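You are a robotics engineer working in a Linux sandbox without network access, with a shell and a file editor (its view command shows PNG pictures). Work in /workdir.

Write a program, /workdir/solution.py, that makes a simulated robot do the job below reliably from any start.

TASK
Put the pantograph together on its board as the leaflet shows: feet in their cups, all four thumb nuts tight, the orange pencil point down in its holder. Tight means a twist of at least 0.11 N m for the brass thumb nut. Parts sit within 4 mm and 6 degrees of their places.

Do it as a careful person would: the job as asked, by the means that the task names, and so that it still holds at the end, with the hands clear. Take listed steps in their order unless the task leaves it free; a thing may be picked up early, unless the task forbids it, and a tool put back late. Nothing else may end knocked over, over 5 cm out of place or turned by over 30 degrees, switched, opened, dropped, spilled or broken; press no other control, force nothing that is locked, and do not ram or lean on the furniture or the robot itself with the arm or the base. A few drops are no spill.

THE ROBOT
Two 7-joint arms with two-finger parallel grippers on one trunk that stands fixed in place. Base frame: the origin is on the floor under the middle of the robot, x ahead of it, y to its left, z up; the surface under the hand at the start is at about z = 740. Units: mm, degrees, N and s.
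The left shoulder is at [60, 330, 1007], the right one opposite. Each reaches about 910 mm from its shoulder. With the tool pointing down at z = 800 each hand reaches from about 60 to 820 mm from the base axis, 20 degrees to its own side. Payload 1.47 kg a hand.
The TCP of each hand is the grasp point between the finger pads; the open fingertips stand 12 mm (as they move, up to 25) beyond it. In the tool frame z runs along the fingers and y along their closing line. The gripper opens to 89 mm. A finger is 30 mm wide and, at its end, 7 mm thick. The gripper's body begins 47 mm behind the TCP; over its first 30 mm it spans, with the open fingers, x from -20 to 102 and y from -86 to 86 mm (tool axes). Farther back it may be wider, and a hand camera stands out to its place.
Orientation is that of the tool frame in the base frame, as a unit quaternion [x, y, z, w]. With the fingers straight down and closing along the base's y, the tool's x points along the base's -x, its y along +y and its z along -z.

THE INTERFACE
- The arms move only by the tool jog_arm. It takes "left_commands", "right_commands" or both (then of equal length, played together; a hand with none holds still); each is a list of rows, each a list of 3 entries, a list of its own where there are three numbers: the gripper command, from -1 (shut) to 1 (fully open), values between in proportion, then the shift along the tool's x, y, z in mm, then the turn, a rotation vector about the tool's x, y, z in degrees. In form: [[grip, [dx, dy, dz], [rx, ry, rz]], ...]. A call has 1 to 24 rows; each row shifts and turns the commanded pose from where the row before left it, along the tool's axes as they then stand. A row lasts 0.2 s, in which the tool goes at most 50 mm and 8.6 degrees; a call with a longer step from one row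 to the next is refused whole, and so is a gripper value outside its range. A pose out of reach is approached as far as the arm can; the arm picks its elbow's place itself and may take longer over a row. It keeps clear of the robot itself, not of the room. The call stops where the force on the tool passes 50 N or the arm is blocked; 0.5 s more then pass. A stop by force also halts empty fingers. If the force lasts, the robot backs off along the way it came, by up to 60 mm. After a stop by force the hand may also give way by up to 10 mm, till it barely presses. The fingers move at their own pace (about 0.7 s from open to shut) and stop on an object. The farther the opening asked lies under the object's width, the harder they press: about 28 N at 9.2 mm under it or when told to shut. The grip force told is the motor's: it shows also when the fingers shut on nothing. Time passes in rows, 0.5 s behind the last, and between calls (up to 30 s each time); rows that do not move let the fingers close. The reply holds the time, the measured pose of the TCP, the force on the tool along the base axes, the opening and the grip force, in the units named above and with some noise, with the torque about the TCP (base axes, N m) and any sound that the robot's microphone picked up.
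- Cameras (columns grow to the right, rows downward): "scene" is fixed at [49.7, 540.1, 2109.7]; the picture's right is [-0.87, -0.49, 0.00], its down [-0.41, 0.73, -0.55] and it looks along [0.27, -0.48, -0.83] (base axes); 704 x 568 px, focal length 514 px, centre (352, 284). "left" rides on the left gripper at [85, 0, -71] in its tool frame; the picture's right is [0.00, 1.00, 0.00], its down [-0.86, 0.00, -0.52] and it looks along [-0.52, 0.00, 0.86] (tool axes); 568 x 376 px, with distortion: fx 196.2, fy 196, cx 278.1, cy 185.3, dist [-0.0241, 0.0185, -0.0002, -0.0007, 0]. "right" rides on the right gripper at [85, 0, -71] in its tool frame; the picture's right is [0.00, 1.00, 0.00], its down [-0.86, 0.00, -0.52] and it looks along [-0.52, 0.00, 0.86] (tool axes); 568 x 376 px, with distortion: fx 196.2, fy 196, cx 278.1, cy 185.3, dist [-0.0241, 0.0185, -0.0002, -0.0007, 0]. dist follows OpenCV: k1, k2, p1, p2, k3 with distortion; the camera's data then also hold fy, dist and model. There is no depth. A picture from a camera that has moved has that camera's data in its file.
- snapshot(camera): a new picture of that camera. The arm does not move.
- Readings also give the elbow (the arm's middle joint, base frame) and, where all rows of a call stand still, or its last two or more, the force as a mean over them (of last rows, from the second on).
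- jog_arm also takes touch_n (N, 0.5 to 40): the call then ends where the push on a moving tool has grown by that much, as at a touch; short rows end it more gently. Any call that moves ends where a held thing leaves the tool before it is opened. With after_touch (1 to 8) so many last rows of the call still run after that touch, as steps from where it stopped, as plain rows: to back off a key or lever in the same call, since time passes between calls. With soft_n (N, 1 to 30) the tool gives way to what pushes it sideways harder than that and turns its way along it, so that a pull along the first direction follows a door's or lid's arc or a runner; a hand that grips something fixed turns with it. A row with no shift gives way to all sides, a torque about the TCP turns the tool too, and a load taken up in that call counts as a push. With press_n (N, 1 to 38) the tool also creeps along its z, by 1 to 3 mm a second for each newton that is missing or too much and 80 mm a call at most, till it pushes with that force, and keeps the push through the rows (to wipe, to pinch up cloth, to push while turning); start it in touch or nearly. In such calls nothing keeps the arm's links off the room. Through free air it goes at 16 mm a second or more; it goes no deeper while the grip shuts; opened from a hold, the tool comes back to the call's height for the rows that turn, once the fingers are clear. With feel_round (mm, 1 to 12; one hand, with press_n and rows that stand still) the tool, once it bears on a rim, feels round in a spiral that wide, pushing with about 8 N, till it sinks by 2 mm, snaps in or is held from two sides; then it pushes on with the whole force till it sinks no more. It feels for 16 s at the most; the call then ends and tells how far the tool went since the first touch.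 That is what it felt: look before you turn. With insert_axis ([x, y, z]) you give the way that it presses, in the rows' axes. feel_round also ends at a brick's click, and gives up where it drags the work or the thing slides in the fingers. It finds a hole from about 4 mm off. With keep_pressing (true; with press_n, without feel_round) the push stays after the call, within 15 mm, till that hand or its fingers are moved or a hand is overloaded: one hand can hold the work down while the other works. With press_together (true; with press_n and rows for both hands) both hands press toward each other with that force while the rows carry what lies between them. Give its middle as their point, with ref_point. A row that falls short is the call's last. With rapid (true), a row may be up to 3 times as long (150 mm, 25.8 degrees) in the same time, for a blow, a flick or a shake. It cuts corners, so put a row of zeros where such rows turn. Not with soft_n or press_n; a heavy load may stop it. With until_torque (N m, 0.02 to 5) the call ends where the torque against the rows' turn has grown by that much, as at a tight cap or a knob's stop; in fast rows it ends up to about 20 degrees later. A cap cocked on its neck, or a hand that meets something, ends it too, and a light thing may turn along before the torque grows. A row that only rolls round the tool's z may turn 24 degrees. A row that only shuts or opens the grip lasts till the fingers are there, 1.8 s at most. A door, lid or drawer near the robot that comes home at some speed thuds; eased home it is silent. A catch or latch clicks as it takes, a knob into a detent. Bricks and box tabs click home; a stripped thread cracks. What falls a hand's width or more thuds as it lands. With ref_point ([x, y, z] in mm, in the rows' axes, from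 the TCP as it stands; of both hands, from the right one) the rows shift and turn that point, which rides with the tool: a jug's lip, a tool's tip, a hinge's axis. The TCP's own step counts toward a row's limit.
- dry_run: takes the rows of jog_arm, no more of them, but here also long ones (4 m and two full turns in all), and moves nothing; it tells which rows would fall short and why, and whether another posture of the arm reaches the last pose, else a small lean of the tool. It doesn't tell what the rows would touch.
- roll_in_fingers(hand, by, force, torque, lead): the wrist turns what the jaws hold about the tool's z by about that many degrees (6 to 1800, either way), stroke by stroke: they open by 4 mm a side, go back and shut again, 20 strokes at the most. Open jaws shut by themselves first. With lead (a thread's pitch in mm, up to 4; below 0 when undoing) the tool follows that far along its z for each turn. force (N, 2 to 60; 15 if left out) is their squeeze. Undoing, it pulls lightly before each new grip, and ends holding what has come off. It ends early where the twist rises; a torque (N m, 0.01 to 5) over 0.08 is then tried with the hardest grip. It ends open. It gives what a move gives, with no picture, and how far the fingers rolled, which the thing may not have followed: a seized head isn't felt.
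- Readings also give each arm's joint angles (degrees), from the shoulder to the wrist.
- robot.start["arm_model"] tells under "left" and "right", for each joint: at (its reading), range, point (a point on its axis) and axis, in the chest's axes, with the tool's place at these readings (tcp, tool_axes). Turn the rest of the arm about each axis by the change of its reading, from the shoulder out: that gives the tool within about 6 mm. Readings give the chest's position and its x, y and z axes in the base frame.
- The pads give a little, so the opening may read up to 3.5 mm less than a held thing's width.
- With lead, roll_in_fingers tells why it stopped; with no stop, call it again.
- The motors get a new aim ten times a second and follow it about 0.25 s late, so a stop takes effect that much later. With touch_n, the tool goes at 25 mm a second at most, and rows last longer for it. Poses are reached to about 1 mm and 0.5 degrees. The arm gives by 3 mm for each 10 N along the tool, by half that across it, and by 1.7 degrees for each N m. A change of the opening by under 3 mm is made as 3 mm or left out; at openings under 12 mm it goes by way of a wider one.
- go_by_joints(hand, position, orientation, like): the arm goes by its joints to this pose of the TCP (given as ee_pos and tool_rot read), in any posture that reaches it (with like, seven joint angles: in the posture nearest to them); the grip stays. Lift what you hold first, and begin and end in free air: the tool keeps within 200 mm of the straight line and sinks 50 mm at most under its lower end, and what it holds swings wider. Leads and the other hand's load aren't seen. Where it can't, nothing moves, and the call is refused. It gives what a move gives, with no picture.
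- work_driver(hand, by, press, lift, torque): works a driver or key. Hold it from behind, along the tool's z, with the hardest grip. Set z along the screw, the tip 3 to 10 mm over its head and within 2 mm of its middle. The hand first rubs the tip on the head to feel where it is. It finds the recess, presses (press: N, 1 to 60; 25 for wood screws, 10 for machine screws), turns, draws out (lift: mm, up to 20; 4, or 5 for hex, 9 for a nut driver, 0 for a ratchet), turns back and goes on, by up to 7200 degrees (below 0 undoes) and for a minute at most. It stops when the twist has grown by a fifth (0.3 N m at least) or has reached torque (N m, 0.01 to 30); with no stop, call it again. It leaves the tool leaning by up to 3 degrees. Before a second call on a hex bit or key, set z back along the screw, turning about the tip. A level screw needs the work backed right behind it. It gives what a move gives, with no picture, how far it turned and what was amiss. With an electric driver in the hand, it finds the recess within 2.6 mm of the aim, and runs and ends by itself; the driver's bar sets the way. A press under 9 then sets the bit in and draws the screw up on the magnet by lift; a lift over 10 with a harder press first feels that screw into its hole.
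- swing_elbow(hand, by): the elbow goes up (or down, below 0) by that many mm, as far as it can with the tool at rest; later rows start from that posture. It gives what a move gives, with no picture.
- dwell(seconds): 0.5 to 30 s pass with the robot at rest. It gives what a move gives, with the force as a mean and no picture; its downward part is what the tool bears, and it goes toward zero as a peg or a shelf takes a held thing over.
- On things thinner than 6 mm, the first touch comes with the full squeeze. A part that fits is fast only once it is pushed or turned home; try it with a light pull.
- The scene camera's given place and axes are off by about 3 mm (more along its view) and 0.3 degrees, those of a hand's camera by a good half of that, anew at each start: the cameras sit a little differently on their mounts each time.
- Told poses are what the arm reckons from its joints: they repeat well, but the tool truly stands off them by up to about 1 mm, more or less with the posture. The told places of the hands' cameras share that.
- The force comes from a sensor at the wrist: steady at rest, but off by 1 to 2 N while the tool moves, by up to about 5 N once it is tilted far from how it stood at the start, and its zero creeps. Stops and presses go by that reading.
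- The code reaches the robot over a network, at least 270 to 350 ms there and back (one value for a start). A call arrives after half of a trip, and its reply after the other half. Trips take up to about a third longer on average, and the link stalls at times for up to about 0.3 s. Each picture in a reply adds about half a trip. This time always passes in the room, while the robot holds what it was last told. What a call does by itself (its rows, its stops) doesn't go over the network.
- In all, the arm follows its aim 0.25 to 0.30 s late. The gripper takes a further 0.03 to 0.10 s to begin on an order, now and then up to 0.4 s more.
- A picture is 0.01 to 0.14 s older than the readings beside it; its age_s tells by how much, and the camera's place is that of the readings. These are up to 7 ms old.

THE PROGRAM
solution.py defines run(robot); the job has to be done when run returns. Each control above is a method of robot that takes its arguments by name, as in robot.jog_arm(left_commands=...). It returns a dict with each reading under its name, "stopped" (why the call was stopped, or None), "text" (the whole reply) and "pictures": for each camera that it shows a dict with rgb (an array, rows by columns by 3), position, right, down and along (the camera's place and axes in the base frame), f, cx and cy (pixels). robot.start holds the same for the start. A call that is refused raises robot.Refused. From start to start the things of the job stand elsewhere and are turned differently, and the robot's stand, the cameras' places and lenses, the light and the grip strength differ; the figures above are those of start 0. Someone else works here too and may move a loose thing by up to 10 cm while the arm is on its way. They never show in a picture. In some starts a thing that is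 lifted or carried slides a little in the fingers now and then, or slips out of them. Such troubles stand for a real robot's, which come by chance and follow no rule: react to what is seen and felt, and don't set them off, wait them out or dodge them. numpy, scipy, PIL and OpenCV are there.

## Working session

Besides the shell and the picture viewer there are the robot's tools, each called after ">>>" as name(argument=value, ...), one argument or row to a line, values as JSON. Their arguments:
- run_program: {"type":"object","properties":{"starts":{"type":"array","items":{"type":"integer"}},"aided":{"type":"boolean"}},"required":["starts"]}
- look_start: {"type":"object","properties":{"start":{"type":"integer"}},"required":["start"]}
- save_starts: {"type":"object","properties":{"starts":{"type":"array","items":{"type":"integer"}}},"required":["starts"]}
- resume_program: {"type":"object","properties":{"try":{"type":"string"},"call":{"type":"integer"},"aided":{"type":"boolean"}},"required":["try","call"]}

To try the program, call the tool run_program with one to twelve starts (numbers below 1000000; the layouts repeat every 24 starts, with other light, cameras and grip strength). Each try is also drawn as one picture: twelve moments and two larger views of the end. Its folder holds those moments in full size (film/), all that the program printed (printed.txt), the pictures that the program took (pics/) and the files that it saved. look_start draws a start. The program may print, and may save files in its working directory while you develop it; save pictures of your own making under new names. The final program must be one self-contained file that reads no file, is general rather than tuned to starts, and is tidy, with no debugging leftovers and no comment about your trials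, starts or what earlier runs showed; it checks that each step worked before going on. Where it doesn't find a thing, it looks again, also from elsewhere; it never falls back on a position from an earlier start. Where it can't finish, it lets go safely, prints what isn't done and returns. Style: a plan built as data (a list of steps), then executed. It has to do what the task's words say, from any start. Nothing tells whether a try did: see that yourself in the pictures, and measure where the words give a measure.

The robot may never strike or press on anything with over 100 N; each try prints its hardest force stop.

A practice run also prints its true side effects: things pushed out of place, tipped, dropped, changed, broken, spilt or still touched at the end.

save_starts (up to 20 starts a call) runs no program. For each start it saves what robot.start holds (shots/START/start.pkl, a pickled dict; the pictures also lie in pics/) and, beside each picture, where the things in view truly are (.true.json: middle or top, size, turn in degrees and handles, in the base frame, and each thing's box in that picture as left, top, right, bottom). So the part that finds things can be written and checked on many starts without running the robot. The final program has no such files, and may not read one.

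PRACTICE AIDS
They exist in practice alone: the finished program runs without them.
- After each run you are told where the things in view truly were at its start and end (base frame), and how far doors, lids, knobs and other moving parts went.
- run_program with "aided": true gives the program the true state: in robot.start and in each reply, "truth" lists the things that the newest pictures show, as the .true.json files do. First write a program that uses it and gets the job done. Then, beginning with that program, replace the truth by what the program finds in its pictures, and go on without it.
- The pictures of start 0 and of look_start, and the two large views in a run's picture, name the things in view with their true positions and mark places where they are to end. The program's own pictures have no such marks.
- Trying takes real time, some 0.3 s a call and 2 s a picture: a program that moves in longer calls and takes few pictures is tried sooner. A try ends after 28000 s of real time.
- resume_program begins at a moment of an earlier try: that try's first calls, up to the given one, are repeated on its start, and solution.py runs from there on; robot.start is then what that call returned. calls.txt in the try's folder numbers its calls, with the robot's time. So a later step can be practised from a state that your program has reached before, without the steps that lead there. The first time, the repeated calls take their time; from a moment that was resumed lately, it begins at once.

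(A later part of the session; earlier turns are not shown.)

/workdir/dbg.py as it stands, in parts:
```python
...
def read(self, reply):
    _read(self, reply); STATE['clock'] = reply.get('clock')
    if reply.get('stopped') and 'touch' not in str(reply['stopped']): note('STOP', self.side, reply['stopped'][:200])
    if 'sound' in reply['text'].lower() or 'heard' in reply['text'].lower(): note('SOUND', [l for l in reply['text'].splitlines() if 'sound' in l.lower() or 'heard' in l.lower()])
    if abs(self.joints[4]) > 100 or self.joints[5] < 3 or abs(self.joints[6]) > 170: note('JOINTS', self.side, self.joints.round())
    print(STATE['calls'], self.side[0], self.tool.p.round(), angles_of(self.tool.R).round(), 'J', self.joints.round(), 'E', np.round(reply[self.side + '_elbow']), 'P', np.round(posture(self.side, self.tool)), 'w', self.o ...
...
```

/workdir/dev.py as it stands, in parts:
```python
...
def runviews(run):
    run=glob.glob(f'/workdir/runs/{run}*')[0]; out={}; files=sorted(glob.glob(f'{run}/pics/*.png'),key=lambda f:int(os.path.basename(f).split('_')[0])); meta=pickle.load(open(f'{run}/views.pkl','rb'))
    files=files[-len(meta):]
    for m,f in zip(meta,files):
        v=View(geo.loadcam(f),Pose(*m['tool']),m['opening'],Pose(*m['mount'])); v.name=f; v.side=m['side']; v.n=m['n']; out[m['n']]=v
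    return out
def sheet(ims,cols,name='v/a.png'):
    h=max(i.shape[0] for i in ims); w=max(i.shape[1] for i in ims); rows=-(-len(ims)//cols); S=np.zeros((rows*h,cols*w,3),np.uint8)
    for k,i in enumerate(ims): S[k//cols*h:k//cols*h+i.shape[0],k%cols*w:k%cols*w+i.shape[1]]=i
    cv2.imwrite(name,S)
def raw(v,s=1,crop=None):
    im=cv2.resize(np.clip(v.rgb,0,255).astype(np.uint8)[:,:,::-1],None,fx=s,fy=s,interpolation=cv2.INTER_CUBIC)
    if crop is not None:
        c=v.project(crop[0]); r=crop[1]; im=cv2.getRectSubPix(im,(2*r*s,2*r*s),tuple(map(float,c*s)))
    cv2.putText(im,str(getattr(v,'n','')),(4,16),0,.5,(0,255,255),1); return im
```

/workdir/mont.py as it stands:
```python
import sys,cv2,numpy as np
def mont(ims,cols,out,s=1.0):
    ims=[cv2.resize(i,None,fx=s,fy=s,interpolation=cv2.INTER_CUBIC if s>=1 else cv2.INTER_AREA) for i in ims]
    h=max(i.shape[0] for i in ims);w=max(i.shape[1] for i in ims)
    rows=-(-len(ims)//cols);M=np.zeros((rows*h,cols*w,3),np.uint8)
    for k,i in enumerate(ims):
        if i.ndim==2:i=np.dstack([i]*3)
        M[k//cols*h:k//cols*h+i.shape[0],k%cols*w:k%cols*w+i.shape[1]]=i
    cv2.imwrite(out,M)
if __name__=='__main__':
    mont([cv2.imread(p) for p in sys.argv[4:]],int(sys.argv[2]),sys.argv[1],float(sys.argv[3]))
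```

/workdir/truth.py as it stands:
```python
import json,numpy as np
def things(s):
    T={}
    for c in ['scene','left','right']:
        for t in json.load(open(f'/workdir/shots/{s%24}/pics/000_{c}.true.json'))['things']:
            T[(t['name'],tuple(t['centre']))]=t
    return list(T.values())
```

```bash
cd /workdir && sed -i "s/'touch' not in str(reply\['stopped'\]): note('STOP', self.side, reply\['stopped'\]\[:200\])/'as was asked' not in str(reply['stopped']) and 'amount asked' not in str(reply['stopped']): note('STOP', self.side, reply['stopped'][:70])/" dbg.py; cat > lg.sh <<'EOF'
#!/bin/bash
# lg.sh run from_call to_call [exclude pattern]
awk -v a=$2 -v b=$3 '{c=substr($2,2)+0; if (c>=a && c<=b) print}' /workdir/runs/$1/log.txt | grep -vE "as was asked|amount asked|${4:-zzzz}" | sed -E 's/^\[[0-9]+s (c[0-9]+) (p[0-9]+)\]/\1 \2/; s/ +/ /g' | cut -c1-${W:-190}
EOF
./lg.sh 027_start12 480 735 "twist|  fit"
```

```text
c490 p87 gauge thumb nut <[-7.7 0.1 20.7] y-0.1 t140.5> d [-0.05 0.08 -0.05] [0. 0.49 0. ] w 23.10 tool [60. 40. -0.]
c490 p87 pick thumb nut right 1220 <[ 802.3 -300.3 779.9] y60.0 t140.0> (. . .) -> None
c496 p89 gauge thumb nut <[-7.6 0.1 20.8] y-0.1 t140.9> d [0.08 0.05 0.08] [0. 0.4 0. ] w 23.10 tool [45. 40. -0.]
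c496 p89 shift [-0.25 1.14 0. ]
c505 p89 feel -0.18 [-1.4 -0.4 1.9] [-0.08 -0.08 -0.99]
c513 p89 insert [0. 0. 0.] 0.90 [ 0.62 -0.52 0.9 ] [ 1.7 -0.8 1. ]
c528 p92 inspect [-0.87 0.58 0. ] 0.14
c528 p92 nut_on_stud red bar 110.00 0.85 [ 0.67 1.17 25.02]
c528 p92 STEP 7 set a nut on the red bar's end stud None 1046.50
c529 p92 SAVED s7
c529 p92 stroke left <[-0. -0. 23.1] y-0.0 t150.0> 28.40 96.00
c554 p95 STOP left stopped in row 3 (left hand): the held thing left the tool; the commanded pose is now the measured one
c554 p95 turn 24.10 [787.52 70.35 787.58] [788.81 69.37 789.26] [ 0.89 -1.62 0.01] -0.28 False [ 32. 55. -14. 73. -11. 28. 43.]
c555 p95 late [ 1.7 -1.4 0. ] [-0. -0. 23.09] 2168.98
c568 p95 tight 0.03 2148.63
c571 p95 turn 24.10 [787.29 70.19 788.02] [786.51 68.64 787.57] [ 0.97 -1.82 0.01] 0.01 True [ -6. 67. 38. 59. -11. 45. -55.]
c572 p95 late [ 0.6 -2.4 0. ] [-0. -0. 23.09] 2124.63
c575 p95 turn 23.10 [787.07 70.12 787.36] [787.04 68.28 787.72] [ 0.52 -0.95 -0. ] 0.01 True [ -6. 67. 38. 59. -10. 45. -55.]
c576 p95 late [ 0.5 -2.9 0. ] [-0.1 -0.03 23.03] 2028.63
c579 p95 turn 23.70 [787.1 70.05 786.91] [787.98 69.5 787.58] [ 0.13 -0.25 0. ] -0.01 False [ 6. 54. 17. 77. -9. 22. -12.]
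c580 p95 late [1.9 0.2 0. ] [-0.37 0.08 22.88] 1932.63
c593 p95 tight 0.02 1871.99
c596 p95 turn 23.10 [786.42 70.03 788.18] [786.11 69.29 788.02] [-0.02 0.04 -0. ] -0.00 True [ -5. 66. 36. 59. -9. 44. -56.]
c597 p95 late [-1.5 0.1 0. ] [-0.37 0.08 22.88] 1847.99
c601 p95 turn 23.70 [787.36 70.13 788.57] [787.04 68.1 787.93] [ 0.04 -0.08 0. ] 0.03 True [ -5. 66. 36. 58. -9. 45. -56.]
c602 p95 late [ 2. -3. 0.] [-0.43 -0.16 22.84] 1751.99
c605 p95 turn 24.10 [787.48 69.66 787.63] [786.54 68.36 787.84] [-0.15 0.28 0. ] 0.00 True [ -5. 66. 36. 58. -8. 45. -56.]
c606 p95 late [-1.6 -1.2 0. ] [-0.73 0.32 22.67] 1655.99
c609 p95 turn 24.10 [786.88 69.06 788.26] [786.45 68.59 788.05] [-0.23 0.43 0. ] -0.01 True [ -5. 66. 35. 58. -8. 45. -56.]
c610 p95 late [-0.5 0.9 0. ] [-1.01 0.18 22.51] 1559.99
c613 p95 turn 23.10 [787.2 69.55 788.46] [786.66 68.64 788.24] [ 0.08 -0.14 -0. ] -0.02 True [ -5. 66. 35. 58. -8. 45. -56.]
c614 p95 late [-2.5 -1.1 0. ] [-0.96 0.11 22.54] 1463.99
c618 p95 turn 23.70 [785.73 70.03 787.2 ] [786.84 70.05 787.47] [ 0.25 -0.47 -0. ] -0.02 False [ 2. 56. 22. 75. -8. 25. -23.]
c619 p95 late [0.7 0.4 0. ] [-1.22 -0.25 22.39] 1367.99
c632 p95 tight 0.02 1299.88
c635 p95 turn 23.70 [785.75 69.22 787.75] [785.7 68.7 787.76] [-0.12 0.23 -0. ] 0.04 True [ -6. 66. 36. 60. -9. 44. -55.]
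c636 p95 late [ 3.6 -0.3 0. ] [-1.22 -0.25 22.39] 1275.88
c640 p95 turn 23.70 [786.85 69.82 786.8 ] [786.61 68.6 787.74] [-0.06 0.11 0. ] 0.03 True [ -5. 66. 36. 58. -8. 46. -56.]
c641 p95 late [-0.7 -0.8 0. ] [-1.11 0.37 22.45] 1179.88
c645 p95 turn 24.10 [786.49 69.55 788.05] [786.1 68.67 787.76] [-0.02 0.04 -0. ] -0.01 True [ -5. 66. 35. 59. -8. 44. -56.]
c646 p95 late [-0.8 0.1 0. ] [-1.26 0.32 22.36] 1083.88
c649 p95 turn 24.10 [786.64 69.46 788.07] [786.38 69.06 788.04] [-0.36 0.67 -0. ] 0.00 True [ -4. 66. 35. 58. -8. 45. -57.]
c650 p95 late [-3. 0.2 0. ] [-1.29 0.2 22.35] 987.88
c653 p95 turn 23.70 [786.09 69.58 788.06] [786.44 69.17 788.17] [-0. 0. 0.] -0.01 True [ -5. 66. 35. 58. -7. 45. -57.]
c654 p95 late [-1.6 -0.9 0. ] [-1.49 -0.19 22.23] 891.88
c657 p95 turn 23.70 [785.46 69.6 787.44] [785.94 69.47 789.38] [ 0.11 -0.2 -0. ] -0.03 False [ 2. 55. 22. 75. -6. 25. -26.]
c658 p95 late [ 0.7 1.2 -0. ] [-1.69 -0.4 22.12] 795.88
c671 p95 tight 0.06 726.16
c674 p95 turn 23.70 [785.9 69.75 788.02] [785.9 69.99 787.94] [ 0.02 -0.04 -0. ] 0.00 True [ -5. 65. 35. 60. -7. 44. -56.]
c675 p95 late [ 2.6 1.3 -0. ] [-1.69 -0.4 22.12] 702.16
c678 p95 turn 24.10 [786. 70.02 787.97] [786.17 69.3 788.02] [ 0.24 -0.45 0. ] 0.01 True [ -4. 66. 34. 58. -7. 45. -56.]
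c679 p95 late [-1. -0.5 0. ] [-1.38 -0.06 22.3 ] 606.16
c682 p95 turn 24.10 [785.86 69.82 787.83] [785.5 69.53 787.84] [-0.11 0.2 -0. ] 0.00 True [ -4. 65. 34. 59. -7. 44. -56.]
c683 p95 late [ 1. -0.3 0. ] [-1.45 -0.26 22.26] 510.16
c687 p95 turn 23.70 [785.45 69.7 787.31] [785.93 69.72 787.62] [ 0.13 -0.24 -0. ] 0.00 False [ 10. 53. 11. 78. -5. 21. -10.]
c688 p95 late [ 0.7 -0.4 -0. ] [-1.46 -0.06 22.25] 414.16
c701 p95 tight 0.03 356.81
c704 p95 turn 24.10 [785.83 70.01 788.2 ] [785.52 69.94 788.06] [ 0. -0.01 0. ] -0.01 True [ -4. 65. 34. 60. -6. 44. -56.]
c705 p95 late [ 1.6 -0.2 0. ] [-1.46 -0.06 22.25] 332.81
c708 p95 turn 23.10 [785.53 69.68 788.33] [785.23 70.17 789.06] [-0.21 0.39 -0. ] 0.03 True [ -4. 65. 34. 59. -6. 44. -56.]
c709 p95 late [2.6 0.8 0. ] [-1.41 0.21 22.28] 236.81
c713 p95 turn 23.70 [786.88 69.91 787.19] [786.82 69.43 787.25] [ 0.02 -0.04 -0. ] 0.01 False [22. 52. -2. 78. -5. 20. 11.]
c714 p95 late [0.3 0.4 0. ] [-1.21 0.63 22.39] 140.82
c727 p95 tight 0.02 98.91
c730 p95 turn 23.70 [787.01 69.76 787.67] [786.75 69.38 787.65] [-0.4 0.73 -0. ] -0.01 False [22. 52. -3. 78. -5. 20. 12.]
c731 p95 late [-0.1 0. -0. ] [-1.21 0.63 22.39] 74.91
```

```bash
cd /workdir && ./lg.sh 027_start12 731 935 "twist|late|turn "; awk '$1>=552 && $1<=572' runs/027_start12/joints.txt | sed -E 's/ +/ /g' | cut -c1-190
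```

```text
c742 p95 tight 0.18 33.43
c754 p98 fit board_shift pantograph (96 97 98) s 0.41 <[683.1 54.4 752.7] y-90.3 t0.0> d [-1.64 -2.33 0.83] [ 0. 0. -0.3]
c754 p98 inspect [-2.24 1.12 0. ] -0.30
c754 p98 nut_on_stud red bar 110.00 0.74 [ 2.35 -0.76 19.17]
c754 p98 STEP 8 tighten the nut on the red bar's end stud None 1478.40
c755 p98 SAVED s8
c768 p101 nut_spots (. . .) -> ([ 556. -337. 755.])
c768 p101 find_nut (. . .) [ 556. -337. 755.] -> <[ 553.4 -337. 759. ] y-1.0 t3.9>
c768 p101 fit resting thumb nut (99 100 101) s 0.72 <[ 553.7 -337.2 759. ] y0.0 t0.0> d [ 0.31 -0.12 0. ] [0. 0. 0.]
c768 p101 locate thumb nut -> (. . .)
c772 p102 fit reach thumb nut (102) s 0.94 <[ 554. -337.1 758.9] y45.0 t0.1> d [ 0.26 -0.18 -0.14] [-0.01 0.06 0. ]
c772 p102 fit reach thumb nut (102 102 99 100 101) s 0.79 <[ 553.8 -337.1 759. ] y45.0 t0.0> d [ 0.12 -0.09 -0.05] [0. 0. 0.]
c784 p103 fit gauge thumb nut (103) s 0.72 <[-0.7 -0.2 18.4] y0.2 t170.0> d [-0.72 0.21 -0.24] [-0. -0.04 -0. ]
c784 p103 gauge thumb nut <[-0.3 -0.2 17.9] y0.2 t170.0> d [-0.34 -0.21 -0.32] [-0. 0.04 -0. ] w 24.10 tool [45. 10. -0.]
c784 p103 pick thumb nut right 1062 <[ 551.5 -339.4 776.8] y45.0 t170.0> (. . .) -> None
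c790 p105 fit gauge thumb nut (104 105) s 0.49 <[-0.8 0.2 18. ] y0.2 t169.6> d [-0.55 -0.37 -0.16] [0. 0.41 0. ]
c790 p105 gauge thumb nut <[-0.5 0.2 17.7] y0.2 t169.6> d [-0.26 0.37 -0.25] [ 0. -0.41 0. ] w 24.10 tool [ 0. 10. -0.]
c790 p105 fit board_shift pantograph (104 105) s 0.46 <[683.6 55.3 755.3] y-90.9 t0.0> d [-0.9 0.44 3.46] [ 0. 0. -0.6]
c790 p105 shift [0.64 1.54 0. ]
c798 p105 feel -0.80 [-2.1 -1.2 1.6] [-0.55 -0. -0.83]
c806 p105 insert [0. 0. 0.] 7.10 [0.08 0.22 7.1 ] [-1.2 -1.4 1.5]
c814 p105 insert [-1.2 -0. 0. ] 7.20 [-1.42 0.52 7.2 ] [-1.2 -1.8 1.2]
c822 p105 insert [1.2 0. 0. ] 7.20 [ 1.48 -0.08 7.2 ] [-1.4 -1.1 1.6]
c830 p105 insert [ 0. -1.2 0. ] 2.50 [-0.42 -1.98 2.5 ] [-1.2 -1.2 1.2]
c844 p108 fit board_shift pantograph (106 107 108) s 0.48 <[683.3 54.2 752.9] y-90.7 t0.0> d [0.26 0.15 1.08] [ 0. 0. -0.35]
c844 p108 inspect [0.26 0.12 0. ] -0.35
c844 p108 nut_on_stud green bar -55.00 0.58 [ 1.47 -0.97 25.78]
c844 p108 STEP 9 set a nut on the green bar's tracer stud None 1645.00
c845 p108 SAVED s9
c845 p108 stroke left <[-0. -0. 18.1] y0.0 t180.0> 95.33 240.00
c858 p111 fit reach thumb nut (111) s 0.75 <[622.6 71.5 794.3] y95.3 t0.2> d [-0.13 -0.14 -0.33] [ 0.11 -0.14 -0. ]
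c858 p111 fit reach thumb nut (111 111 109 110) s 0.69 <[622.5 71.6 794.6] y95.3 t0.0> d [ 0.02 -0.1 -0.05] [0. 0. 0.]
c864 p111 RETRY tighten the nut on the green bar's tracer stud something is in the way of the fingers at the thumb nut
c866 p111 recover -> None
c876 p114 fit board_shift pantograph (112 113 114) s 0.47 <[683.1 54.5 753.1] y-90.7 t0.0> d [-0.01 -0.06 1.24] [ 0. 0. -0.36]
c876 p114 inspect [0.05 0.41 0. ] -0.36
c876 p114 nut_on_stud green bar -55.00 0.55 [ 1.34 -0.82 25.77]
c886 p117 fit board_shift pantograph (115 116 117) s 0.46 <[683.2 54.2 752.8] y-90.6 t0.0> d [0.27 0.05 0.99] [ 0. 0. -0.26]
c886 p117 inspect [0.13 0.02 0. ] -0.26
c886 p117 nut_on_stud green bar -55.00 0.58 [ 1.39 -0.83 25.79]
c886 p117 stroke left <[-0. -0. 18.1] y0.0 t180.0> 95.33 240.00
c899 p120 fit reach thumb nut (120) s 0.75 <[622.7 71.4 794.3] y95.3 t0.2> d [-0.36 -0.34 -0.29] [ 0.14 -0.17 -0. ]
c899 p120 fit reach thumb nut (120 120 118 119) s 0.69 <[622.6 71.7 794.7] y95.3 t0.0> d [-0.06 -0.3 0.04] [0. 0. 0.]
c905 p120 RETRY tighten the nut on the green bar's tracer stud something is in the way of the fingers at the thumb nut
c907 p120 recover -> None
552 l [777. 65. 807.] [28. 30. -0.] J [ 37. 62. -22. 59. -8. 44. 63.] E [ 296. 174. 1101.] P [619. 33. 48. -73.] w 34.5 F [-0.3 -0.1 0.6] [0.01 0.01 0. ]
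553 l [777. 65. 808.] [29. 30. -0.] J [ 38. 62. -22. 59. -8. 44. 64.] E [ 296. 174. 1101.] P [619. 33. 48. -74.] w 24.4 F [ 0.8 -1.6 1.1] [-0.1 -0.05 0.29]
554 l [777. 68. 809.] [ 8. 30. 0.] J [ 32. 55. -14. 73. -11. 28. 43.] E [ 294. 198. 1134.] P [591. 30. 31. -53.] w 24.1 F [ 1.5 -1.2 0.9] [0.09 0.07 0.01]
555 l [777. 68. 809.] [ 8. 30. 0.] J [ 32. 55. -14. 73. -11. 28. 43.] E [ 294. 198. 1134.] P [591. 30. 31. -53.] w 34.1 F [-0.2 0.2 0.8] [-0.01 0.03 -0.01]
556 l [777. 66. 807.] [29. 30. -0.] J [ 38. 62. -22. 60. -8. 44. 63.] E [ 295. 174. 1101.] P [619. 33. 48. -74.] w 34.1 F [-0.1 -0.2 0.7] [0.02 0.04 0. ]
557 l [777. 66. 807.] [28. 30. -0.] J [ 38. 62. -22. 60. -8. 44. 63.] E [ 295. 174. 1101.] P [618. 33. 48. -74.] w 34.1 F [0. 0. 0.4] [0.01 0.04 0. ]
558 l [777. 66. 807.] [28. 30. -0.] J [ 38. 62. -22. 60. -8. 44. 63.] E [ 295. 174. 1101.] P [618. 33. 48. -74.] w 34.1 F [-0.2 0. 0.6] [ 0.01 0.02 -0.01]
559 l [777. 65. 808.] [28. 29. -0.] J [ 37. 62. -22. 59. -8. 44. 63.] E [ 296. 175. 1101.] P [620. 32. 48. -73.] w 24.4 F [ 2.1 -1.8 1.1] [ 0.06 0.06 -0.01]
560 l [777. 65. 808.] [24. 30. -0.] J [ 37. 60. -21. 62. -8. 41. 59.] E [ 294. 178. 1109.] P [613. 32. 44. -70.] w 24.4 F [ 2.6 -1.9 0.8] [0.07 0.07 0. ]
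561 l [777. 66. 808.] [20. 30. -0.] J [ 36. 58. -20. 66. -9. 37. 55.] E [ 293. 181. 1118.] P [606. 32. 41. -66.] w 24.4 F [ 3.7 -2. 0.5] [ 0.22 0.06 -0.01]
562 l [777. 67. 808.] [16. 30. -0.] J [ 35. 57. -18. 69. -9. 34. 51.] E [ 293. 187. 1124.] P [601. 31. 37. -62.] w 24.4 F [ 2.4 -1.3 0.8] [ 0.1 0.04 -0.01]
563 l [776. 68. 808.] [12. 30. -0.] J [ 34. 56. -16. 71. -10. 31. 47.] E [ 294. 192. 1129.] P [596. 30. 34. -58.] w 24.4 F [ 2.7 -1.9 1.7] [0.08 0.06 0. ]
564 l [776. 69. 808.] [ 8. 30. -0.] J [ 32. 55. -14. 73. -10. 28. 42.] E [ 294. 199. 1135.] P [590. 30. 31. -53.] w 24.4 F [ 2.6 -2.8 1.4] [ 0.17 -0.03 0.01]
565 l [777. 69. 808.] [ 4. 30. -0.] J [ 30. 54. -12. 75. -10. 26. 38.] E [ 296. 205. 1139.] P [586. 27. 28. -48.] w 24.4 F [ 2.3 -2.1 1.8] [0.06 0.02 0. ]
566 l [776. 70. 808.] [ 5. 30. -1.] J [ 30. 54. -12. 75. -10. 26. 38.] E [ 296. 207. 1140.] P [586. 26. 28. -47.] w 34.1 F [ 0.1 -0.1 0.9] [0.02 0.09 0.01]
567 l [776. 70. 808.] [ 5. 30. -1.] J [ 30. 54. -12. 75. -10. 26. 38.] E [ 296. 207. 1140.] P [586. 26. 28. -46.] w 34.1 F [ 0.2 -0.2 0.8] [0.03 0.09 0.01]
568 l [776. 70. 808.] [ 5. 30. -1.] J [ 30. 54. -12. 75. -10. 26. 38.] E [ 296. 207. 1140.] P [586. 26. 28. -46.] w 34.1 F [ 0.2 -0.2 0.8] [0.04 0.1 0.02]
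569 l [777. 65. 808.] [28. 29. -0.] J [ 38. 62. -22. 60. -8. 44. 62.] E [ 295. 174. 1102.] P [619. 32. 48. -73.] w 34.1 F [-0.1 0.1 0.5] [-0.01 0.04 -0.01]
570 l [777. 65. 808.] [28. 30. -0.] J [ 38. 62. -22. 60. -8. 44. 62.] E [ 295. 174. 1102.] P [618. 32. 48. -73.] w 24.4 F [ 1.1 -1.6 0.7] [0.04 0.04 0. ]
571 l [782. 80. 808.] [-67. 30. -1.] J [ -6. 67. 38. 59. -11. 45. -55.] E [ 347. 329. 1085.] P [620. -34. 49. 74.] w 24.1 F [ 0.5 -2.6 1.6] [0.01 0.06 0.03]
572 l [783. 82. 807.] [-68. 30. -0.] J [ -6. 66. 38. 59. -11. 44. -55.] E [ 347. 329. 1086.] P [619. -33. 48. 74.] w 33.5 F [-0.1 -0.2 0.9] [0.09 0.03 0.02]
```

```bash
cd /workdir && python3 - <<'EOF'
from dev import *
V=runviews('027_start12')
sheet([raw(V[n],2)[60:560,150:1000] for n in (90,92,96,97,98,106)],2)
EOF
./lg.sh 027_start12 935 1400 "twist|late|turn |  fit|recover" | head -60
```

```text
c938 p128 find_pencil [..] -> <[655.6 420. 747.4] y0.0 t0.9>
c938 p128 nut_spots [..] -> ([ 811. -382. 755.])
c938 p128 review -> None
c951 p131 inspect [-0.05 0.16 0. ] -0.34
c951 p131 nut_on_stud green bar -55.00 0.56 [ 1.32 -1.03 26.14]
c961 p134 inspect [-0.11 -0.08 0. ] -0.24
c961 p134 nut_on_stud green bar -55.00 0.56 [ 1.34 -1.09 25.99]
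c961 p134 stroke left <[-0. -0. 18.1] y0.0 t180.0> 95.31 240.00
c980 p137 RETRY tighten the nut on the green bar's tracer stud something is in the way of the fingers at the thumb nut
c992 p140 inspect [-0.06 0.02 0. ] -0.26
c992 p140 nut_on_stud green bar -55.00 0.54 [ 1.5 -0.89 25.87]
c1002 p143 inspect [ 0.01 -0.1 0. ] -0.23
c1002 p143 nut_on_stud green bar -55.00 0.53 [ 1.41 -0.86 25.8 ]
c1002 p143 stroke left <[-0. -0. 18.1] y0.0 t180.0> 95.33 240.00
c1021 p146 RETRY tighten the nut on the green bar's tracer stud something is in the way of the fingers at the thumb nut
c1033 p149 inspect [0.07 0.11 0. ] -0.30
c1033 p149 nut_on_stud green bar -55.00 0.52 [ 1.51 -0.83 25.86]
c1043 p152 inspect [-0.17 0.17 0. ] -0.33
c1043 p152 nut_on_stud green bar -55.00 0.54 [ 1.33 -0.83 25.63]
c1043 p152 stroke left <[-0. 0. 18.1] y-0.0 t175.0> 87.33 224.00
c1062 p155 RETRY tighten the nut on the green bar's tracer stud something is in the way of the fingers at the thumb nut
c1092 p163 find_pencil [..] -> <[656.2 420. 748. ] y0.0 t1.2>
c1092 p163 nut_spots [..] -> ([ 811. -382. 755.])
c1092 p163 review -> None
c1105 p166 inspect [-0.15 0.21 0. ] -0.35
c1105 p166 nut_on_stud green bar -55.00 0.55 [ 1.52 -0.81 25.75]
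c1115 p169 inspect [0.12 0.17 0. ] -0.35
c1115 p169 nut_on_stud green bar -55.00 0.57 [ 1.57 -1.03 26.06]
c1115 p169 stroke left <[-4. -0. 18.1] y0.0 t180.0> 95.32 240.00
c1134 p172 RETRY tighten the nut on the green bar's tracer stud something is in the way of the fingers at the thumb nut
c1146 p175 inspect [-0.02 -0.04 0. ] -0.27
c1146 p175 nut_on_stud green bar -55.00 0.58 [ 1.43 -1.06 25.84]
c1156 p178 inspect [-0.02 0.01 0. ] -0.24
c1156 p178 nut_on_stud green bar -55.00 0.54 [ 1.5 -0.88 25.67]
c1156 p178 stroke left <[ 4. -0. 18.1] y0.0 t170.0> 103.34 256.00
c1172 p181 RETRY tighten the nut on the green bar's tracer stud something is in the way of the fingers at the thumb nut
c1184 p184 inspect [-0.27 0.31 0. ] -0.32
c1184 p184 nut_on_stud green bar -55.00 0.51 [ 1.36 -0.75 26.49]
c1194 p187 inspect [0.14 0.05 0. ] -0.27
c1194 p187 nut_on_stud green bar -55.00 0.57 [ 1.55 -0.96 25.85]
c1194 p187 stroke left <[-4. 0. 18.1] y-0.0 t175.0> 87.33 224.00
c1216 p190 STOP left stopped in row 1 (left hand): the held thing left the tool; the commanded pose is now the measured one
c1236 p190 RETRY tighten the nut on the green bar's tracer stud the fingers did not close on the nut as they should
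c1266 p198 find_pencil [..] -> <[656.3 420.2 747.4] y0.0 t1.3>
c1266 p198 nut_spots [..] -> [..]
c1266 p198 review -> None
c1279 p201 inspect None None
c1279 p201 nut_on_stud green bar -55.00 0.12 [-0.41 1.98 19.08]
c1288 p204 inspect None None
c1288 p204 nut_on_stud green bar -55.00 0.11 [-1.47 -1.38 34.2 ]
c1297 p207 nut_spots (. . .) -> ([559. 65. 755.])
c1307 p210 nut_spots (. . .) -> ([616. 68. 755.] [709. 218. 755.] [568. 80. 755.] [592. 26. 755.] [556. 65. 755.] [604. 53. 755.])
c1307 p210 find_nut (. . .) [556. 65. 755.] -> None
c1307 p210 locate TROUBLE the thumb nut is not to be found
c1307 p210 RETRY tighten the nut on the green bar's tracer stud the thumb nut is not to be found
c1317 p213 inspect None None
c1317 p213 nut_on_stud green bar -55.00 0.12 [ 0.68 2.42 20.56]
c1326 p216 inspect None None
c1326 p216 nut_on_stud green bar -55.00 0.11 [-1.51 -1.55 34.28]
c1335 p219 nut_spots (. . .) -> [..]
```

View /workdir/v/a.png

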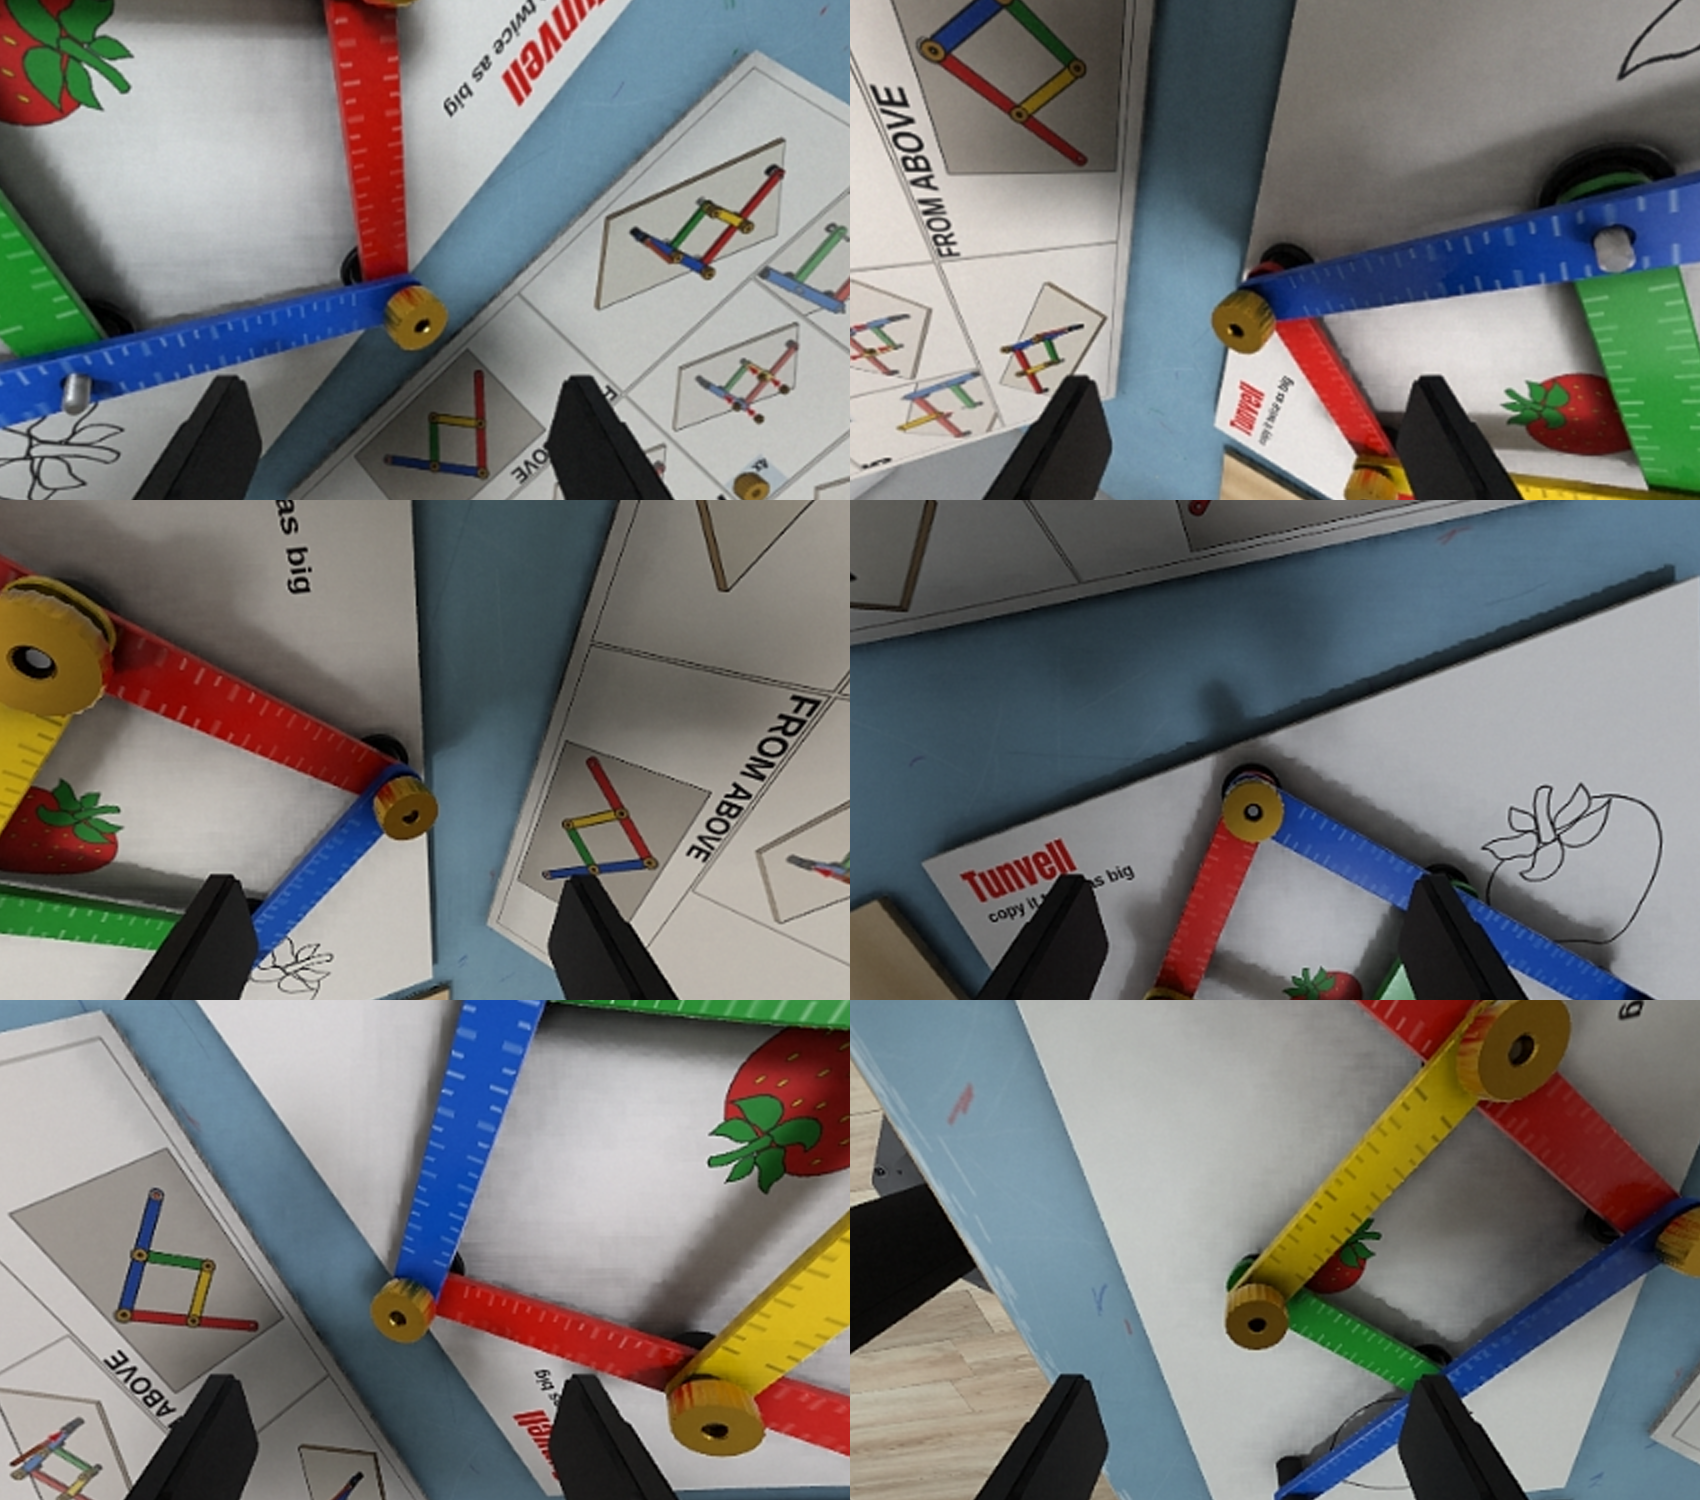

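```bash
cd /workdir && awk '($1>=857 && $1<=867) || ($1>=1208 && $1<=1224)' runs/027_start12/joints.txt | sed -E 's/ +/ /g; s/E \[[^]]*\] //' | cut -c1-170; sed -n '863,864p' runs/027_start12/calls.txt | cut -c1-300; python3 - <<'EOF'
from dev import *
V=runviews('027_start12')
sheet([raw(V[n],2)[0:752,150:1000] for n in (109,110,111,104)],2)
EOF
```

```text
857 l [622. 71. 848.] [95. -0. -0.] J [ 42. 37. -22. 88. 15. 58. 111.] P [ 548. -0. 56. -120.] w 34.1 F [0. 0.2 0.8] [0. 0.04 0.01]
859 l [622. 71. 836.] [95. -0. -0.] J [ 41. 38. -21. 88. 16. 56. 111.] P [ 546. 0. 55. -120.] w 34.1 F [ 0. -0.1 0.8] [0.05 0.03 0.01]
860 l [623. 72. 834.] [95. 0. -0.] J [ 41. 39. -21. 87. 16. 57. 111.] P [ 549. 0. 56. -120.] w 34.1 F [ 0.1 -0.1 0.8] [0.04 0.04 0.01]
861 l [623. 72. 834.] [95. -0. 0.] J [ 41. 39. -21. 87. 16. 58. 110.] P [ 550. -0. 56. -120.] w 34.1 F [ 0.2 -0.3 0.8] [0.06 0.05 0.01]
862 l [622. 72. 833.] [95. -0. -0.] J [ 41. 38. -21. 88. 16. 56. 110.] P [ 545. -0. 55. -120.] w 34.1 F [0.2 0. 0.8] [0.02 0.05 0.01]
863 l [623. 71. 834.] [96. 0. 0.] J [ 41. 39. -22. 87. 16. 57. 111.] P [ 550. 0. 56. -120.] w 34.1 F [0.1 0.3 0.5] [-0.01 0.04 0.01]
864 l [623. 72. 809.] [96. 0. 0.] J [ 41. 41. -21. 88. 16. 54. 111.] P [ 546. 0. 53. -121.] w 34.1 F [-0.4 -0.4 1.9] [0.07 0.02 0.01]
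865 l [622. 72. 809.] [96. 0. 0.] J [ 41. 41. -21. 88. 16. 54. 111.] P [ 546. 0. 53. -120.] w 46.0 F [ 0.1 -0.3 0.9] [0.07 0.05 0.01]
866 l [623. 71. 839.] [96. 0. 0.] J [ 41. 38. -22. 87. 15. 58. 111.] P [ 550. 0. 57. -120.] w 46.0 F [0.2 0. 0.9] [0.02 0.07 0. ]
867 l [622. 71. 838.] [96. 0. 0.] J [ 41. 38. -22. 87. 15. 58. 111.] P [ 550. 0. 57. -120.] w 88.8 F [ 0.2 -0.2 0.9] [0.05 0.06 0. ]
1208 l [623. 75. 834.] [87. 4. 0.] J [ 43. 40. -23. 85. 12. 60. 106.] P [ 556. 5. 59. -115.] w 33.5 F [ 0.3 -0.2 0.7] [0.04 0.09 0.01]
1209 l [622. 74. 834.] [88. 5. -0.] J [ 43. 40. -23. 86. 12. 59. 106.] P [ 554. 5. 58. -116.] w 33.5 F [-0.1 0.1 0.7] [0.02 0.04 0.01]
1210 l [624. 74. 834.] [87. 5. 0.] J [ 43. 41. -23. 84. 12. 60. 106.] P [ 557. 5. 59. -116.] w 33.5 F [-0.4 0. 0.7] [ 0.03 -0.01 0. ]
1211 l [624. 74. 834.] [87. 5. 0.] J [ 43. 40. -23. 84. 11. 60. 106.] P [ 557. 5. 59. -116.] w 33.5 F [-0.2 -0.1 0.8] [0.05 0.02 0.01]
1212 l [622. 74. 834.] [88. 5. -0.] J [ 43. 40. -23. 86. 12. 59. 106.] P [ 555. 5. 58. -116.] w 33.5 F [ 0. -0.2 0.9] [0.05 0.05 0.01]
1213 l [623. 75. 808.] [88. 5. -0.] J [ 43. 42. -22. 87. 12. 56. 106.] P [ 551. 6. 55. -117.] w 33.5 F [-0.3 0.9 4.3] [0.11 0.03 0.04]
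1214 l [623. 74. 808.] [88. 5. -0.] J [ 43. 42. -22. 87. 12. 56. 106.] P [ 551. 6. 55. -117.] w 33.5 F [-0.3 0.9 4.2] [0.1 0. 0.04]
1215 l [623. 74. 808.] [87. 5. -0.] J [ 43. 42. -22. 86. 12. 56. 106.] P [ 553. 6. 56. -117.] w 33.5 F [-0.8 1.2 6. ] [0.12 0.01 0.03]
1216 l [622. 73. 810.] [87. 5. 0.] J [ 43. 42. -22. 85. 12. 58. 106.] P [ 555. 5. 57. -116.] w 24.1 F [-0.2 0.4 1.9] [0.06 0.07 0.01]
1217 l [622. 69. 811.] [-105. 5. -1.] J [ 7. 40. 21. 89. -10. 53. -75.] P [545. -6. 52. 85.] w 24.1 F [-0.5 0.8 3.1] [0.09 0.01 0.03]
1218 l [621. 70. 810.] [-137. 5. -1.] J [ 4. 44. 27. 85. -16. 58. -104.] P [556. -6. 57. 117.] w 24.1 F [-0.7 0.4 1.5] [0.08 0.07 0.01]
1219 l [621. 70. 810.] [-137. 5. -1.] J [ 4. 44. 27. 85. -16. 58. -104.] P [556. -6. 57. 117.] w 33.5 F [ 0.2 -0.2 0.7] [0.06 0.08 0. ]
1220 l [626. 74. 808.] [55. 5. 0.] J [ 37. 40. -15. 89. 6. 52. 77.] P [546. 6. 52. -84.] w 33.5 F [ 0.2 -0.3 0.6] [0.07 0.09 0.01]
1221 l [624. 76. 808.] [87. 5. -0.] J [ 43. 42. -23. 86. 12. 56. 106.] P [ 552. 6. 55. -117.] w 34.5 F [-2.5 0.9 3.6] [ 0.09 0.14 -0.03]
1222 l [624. 75. 808.] [87. 5. -0.] J [ 43. 42. -23. 86. 12. 56. 106.] P [ 553. 6. 56. -117.] w 34.5 F [-1.8 1.3 4.2] [0.15 0.1 0. ]
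1223 l [623. 73. 810.] [87. 5. 0.] J [ 43. 42. -22. 86. 12. 57. 106.] P [ 554. 6. 56. -116.] w 23.1 F [-5.7 1.6 9.2] [ 0.06 0.39 -0.01]
1224 l [622. 68. 810.] [-105. 4. 0.] J [ 7. 40. 21. 89. -11. 52. -74.] P [543. -6. 52. 84.] w 23.1 F [-2. -0.4 7.6] [0.31 0.22 0.09]
863 1686.9 s jog_arm
864 1689.2 s jog_arm
```

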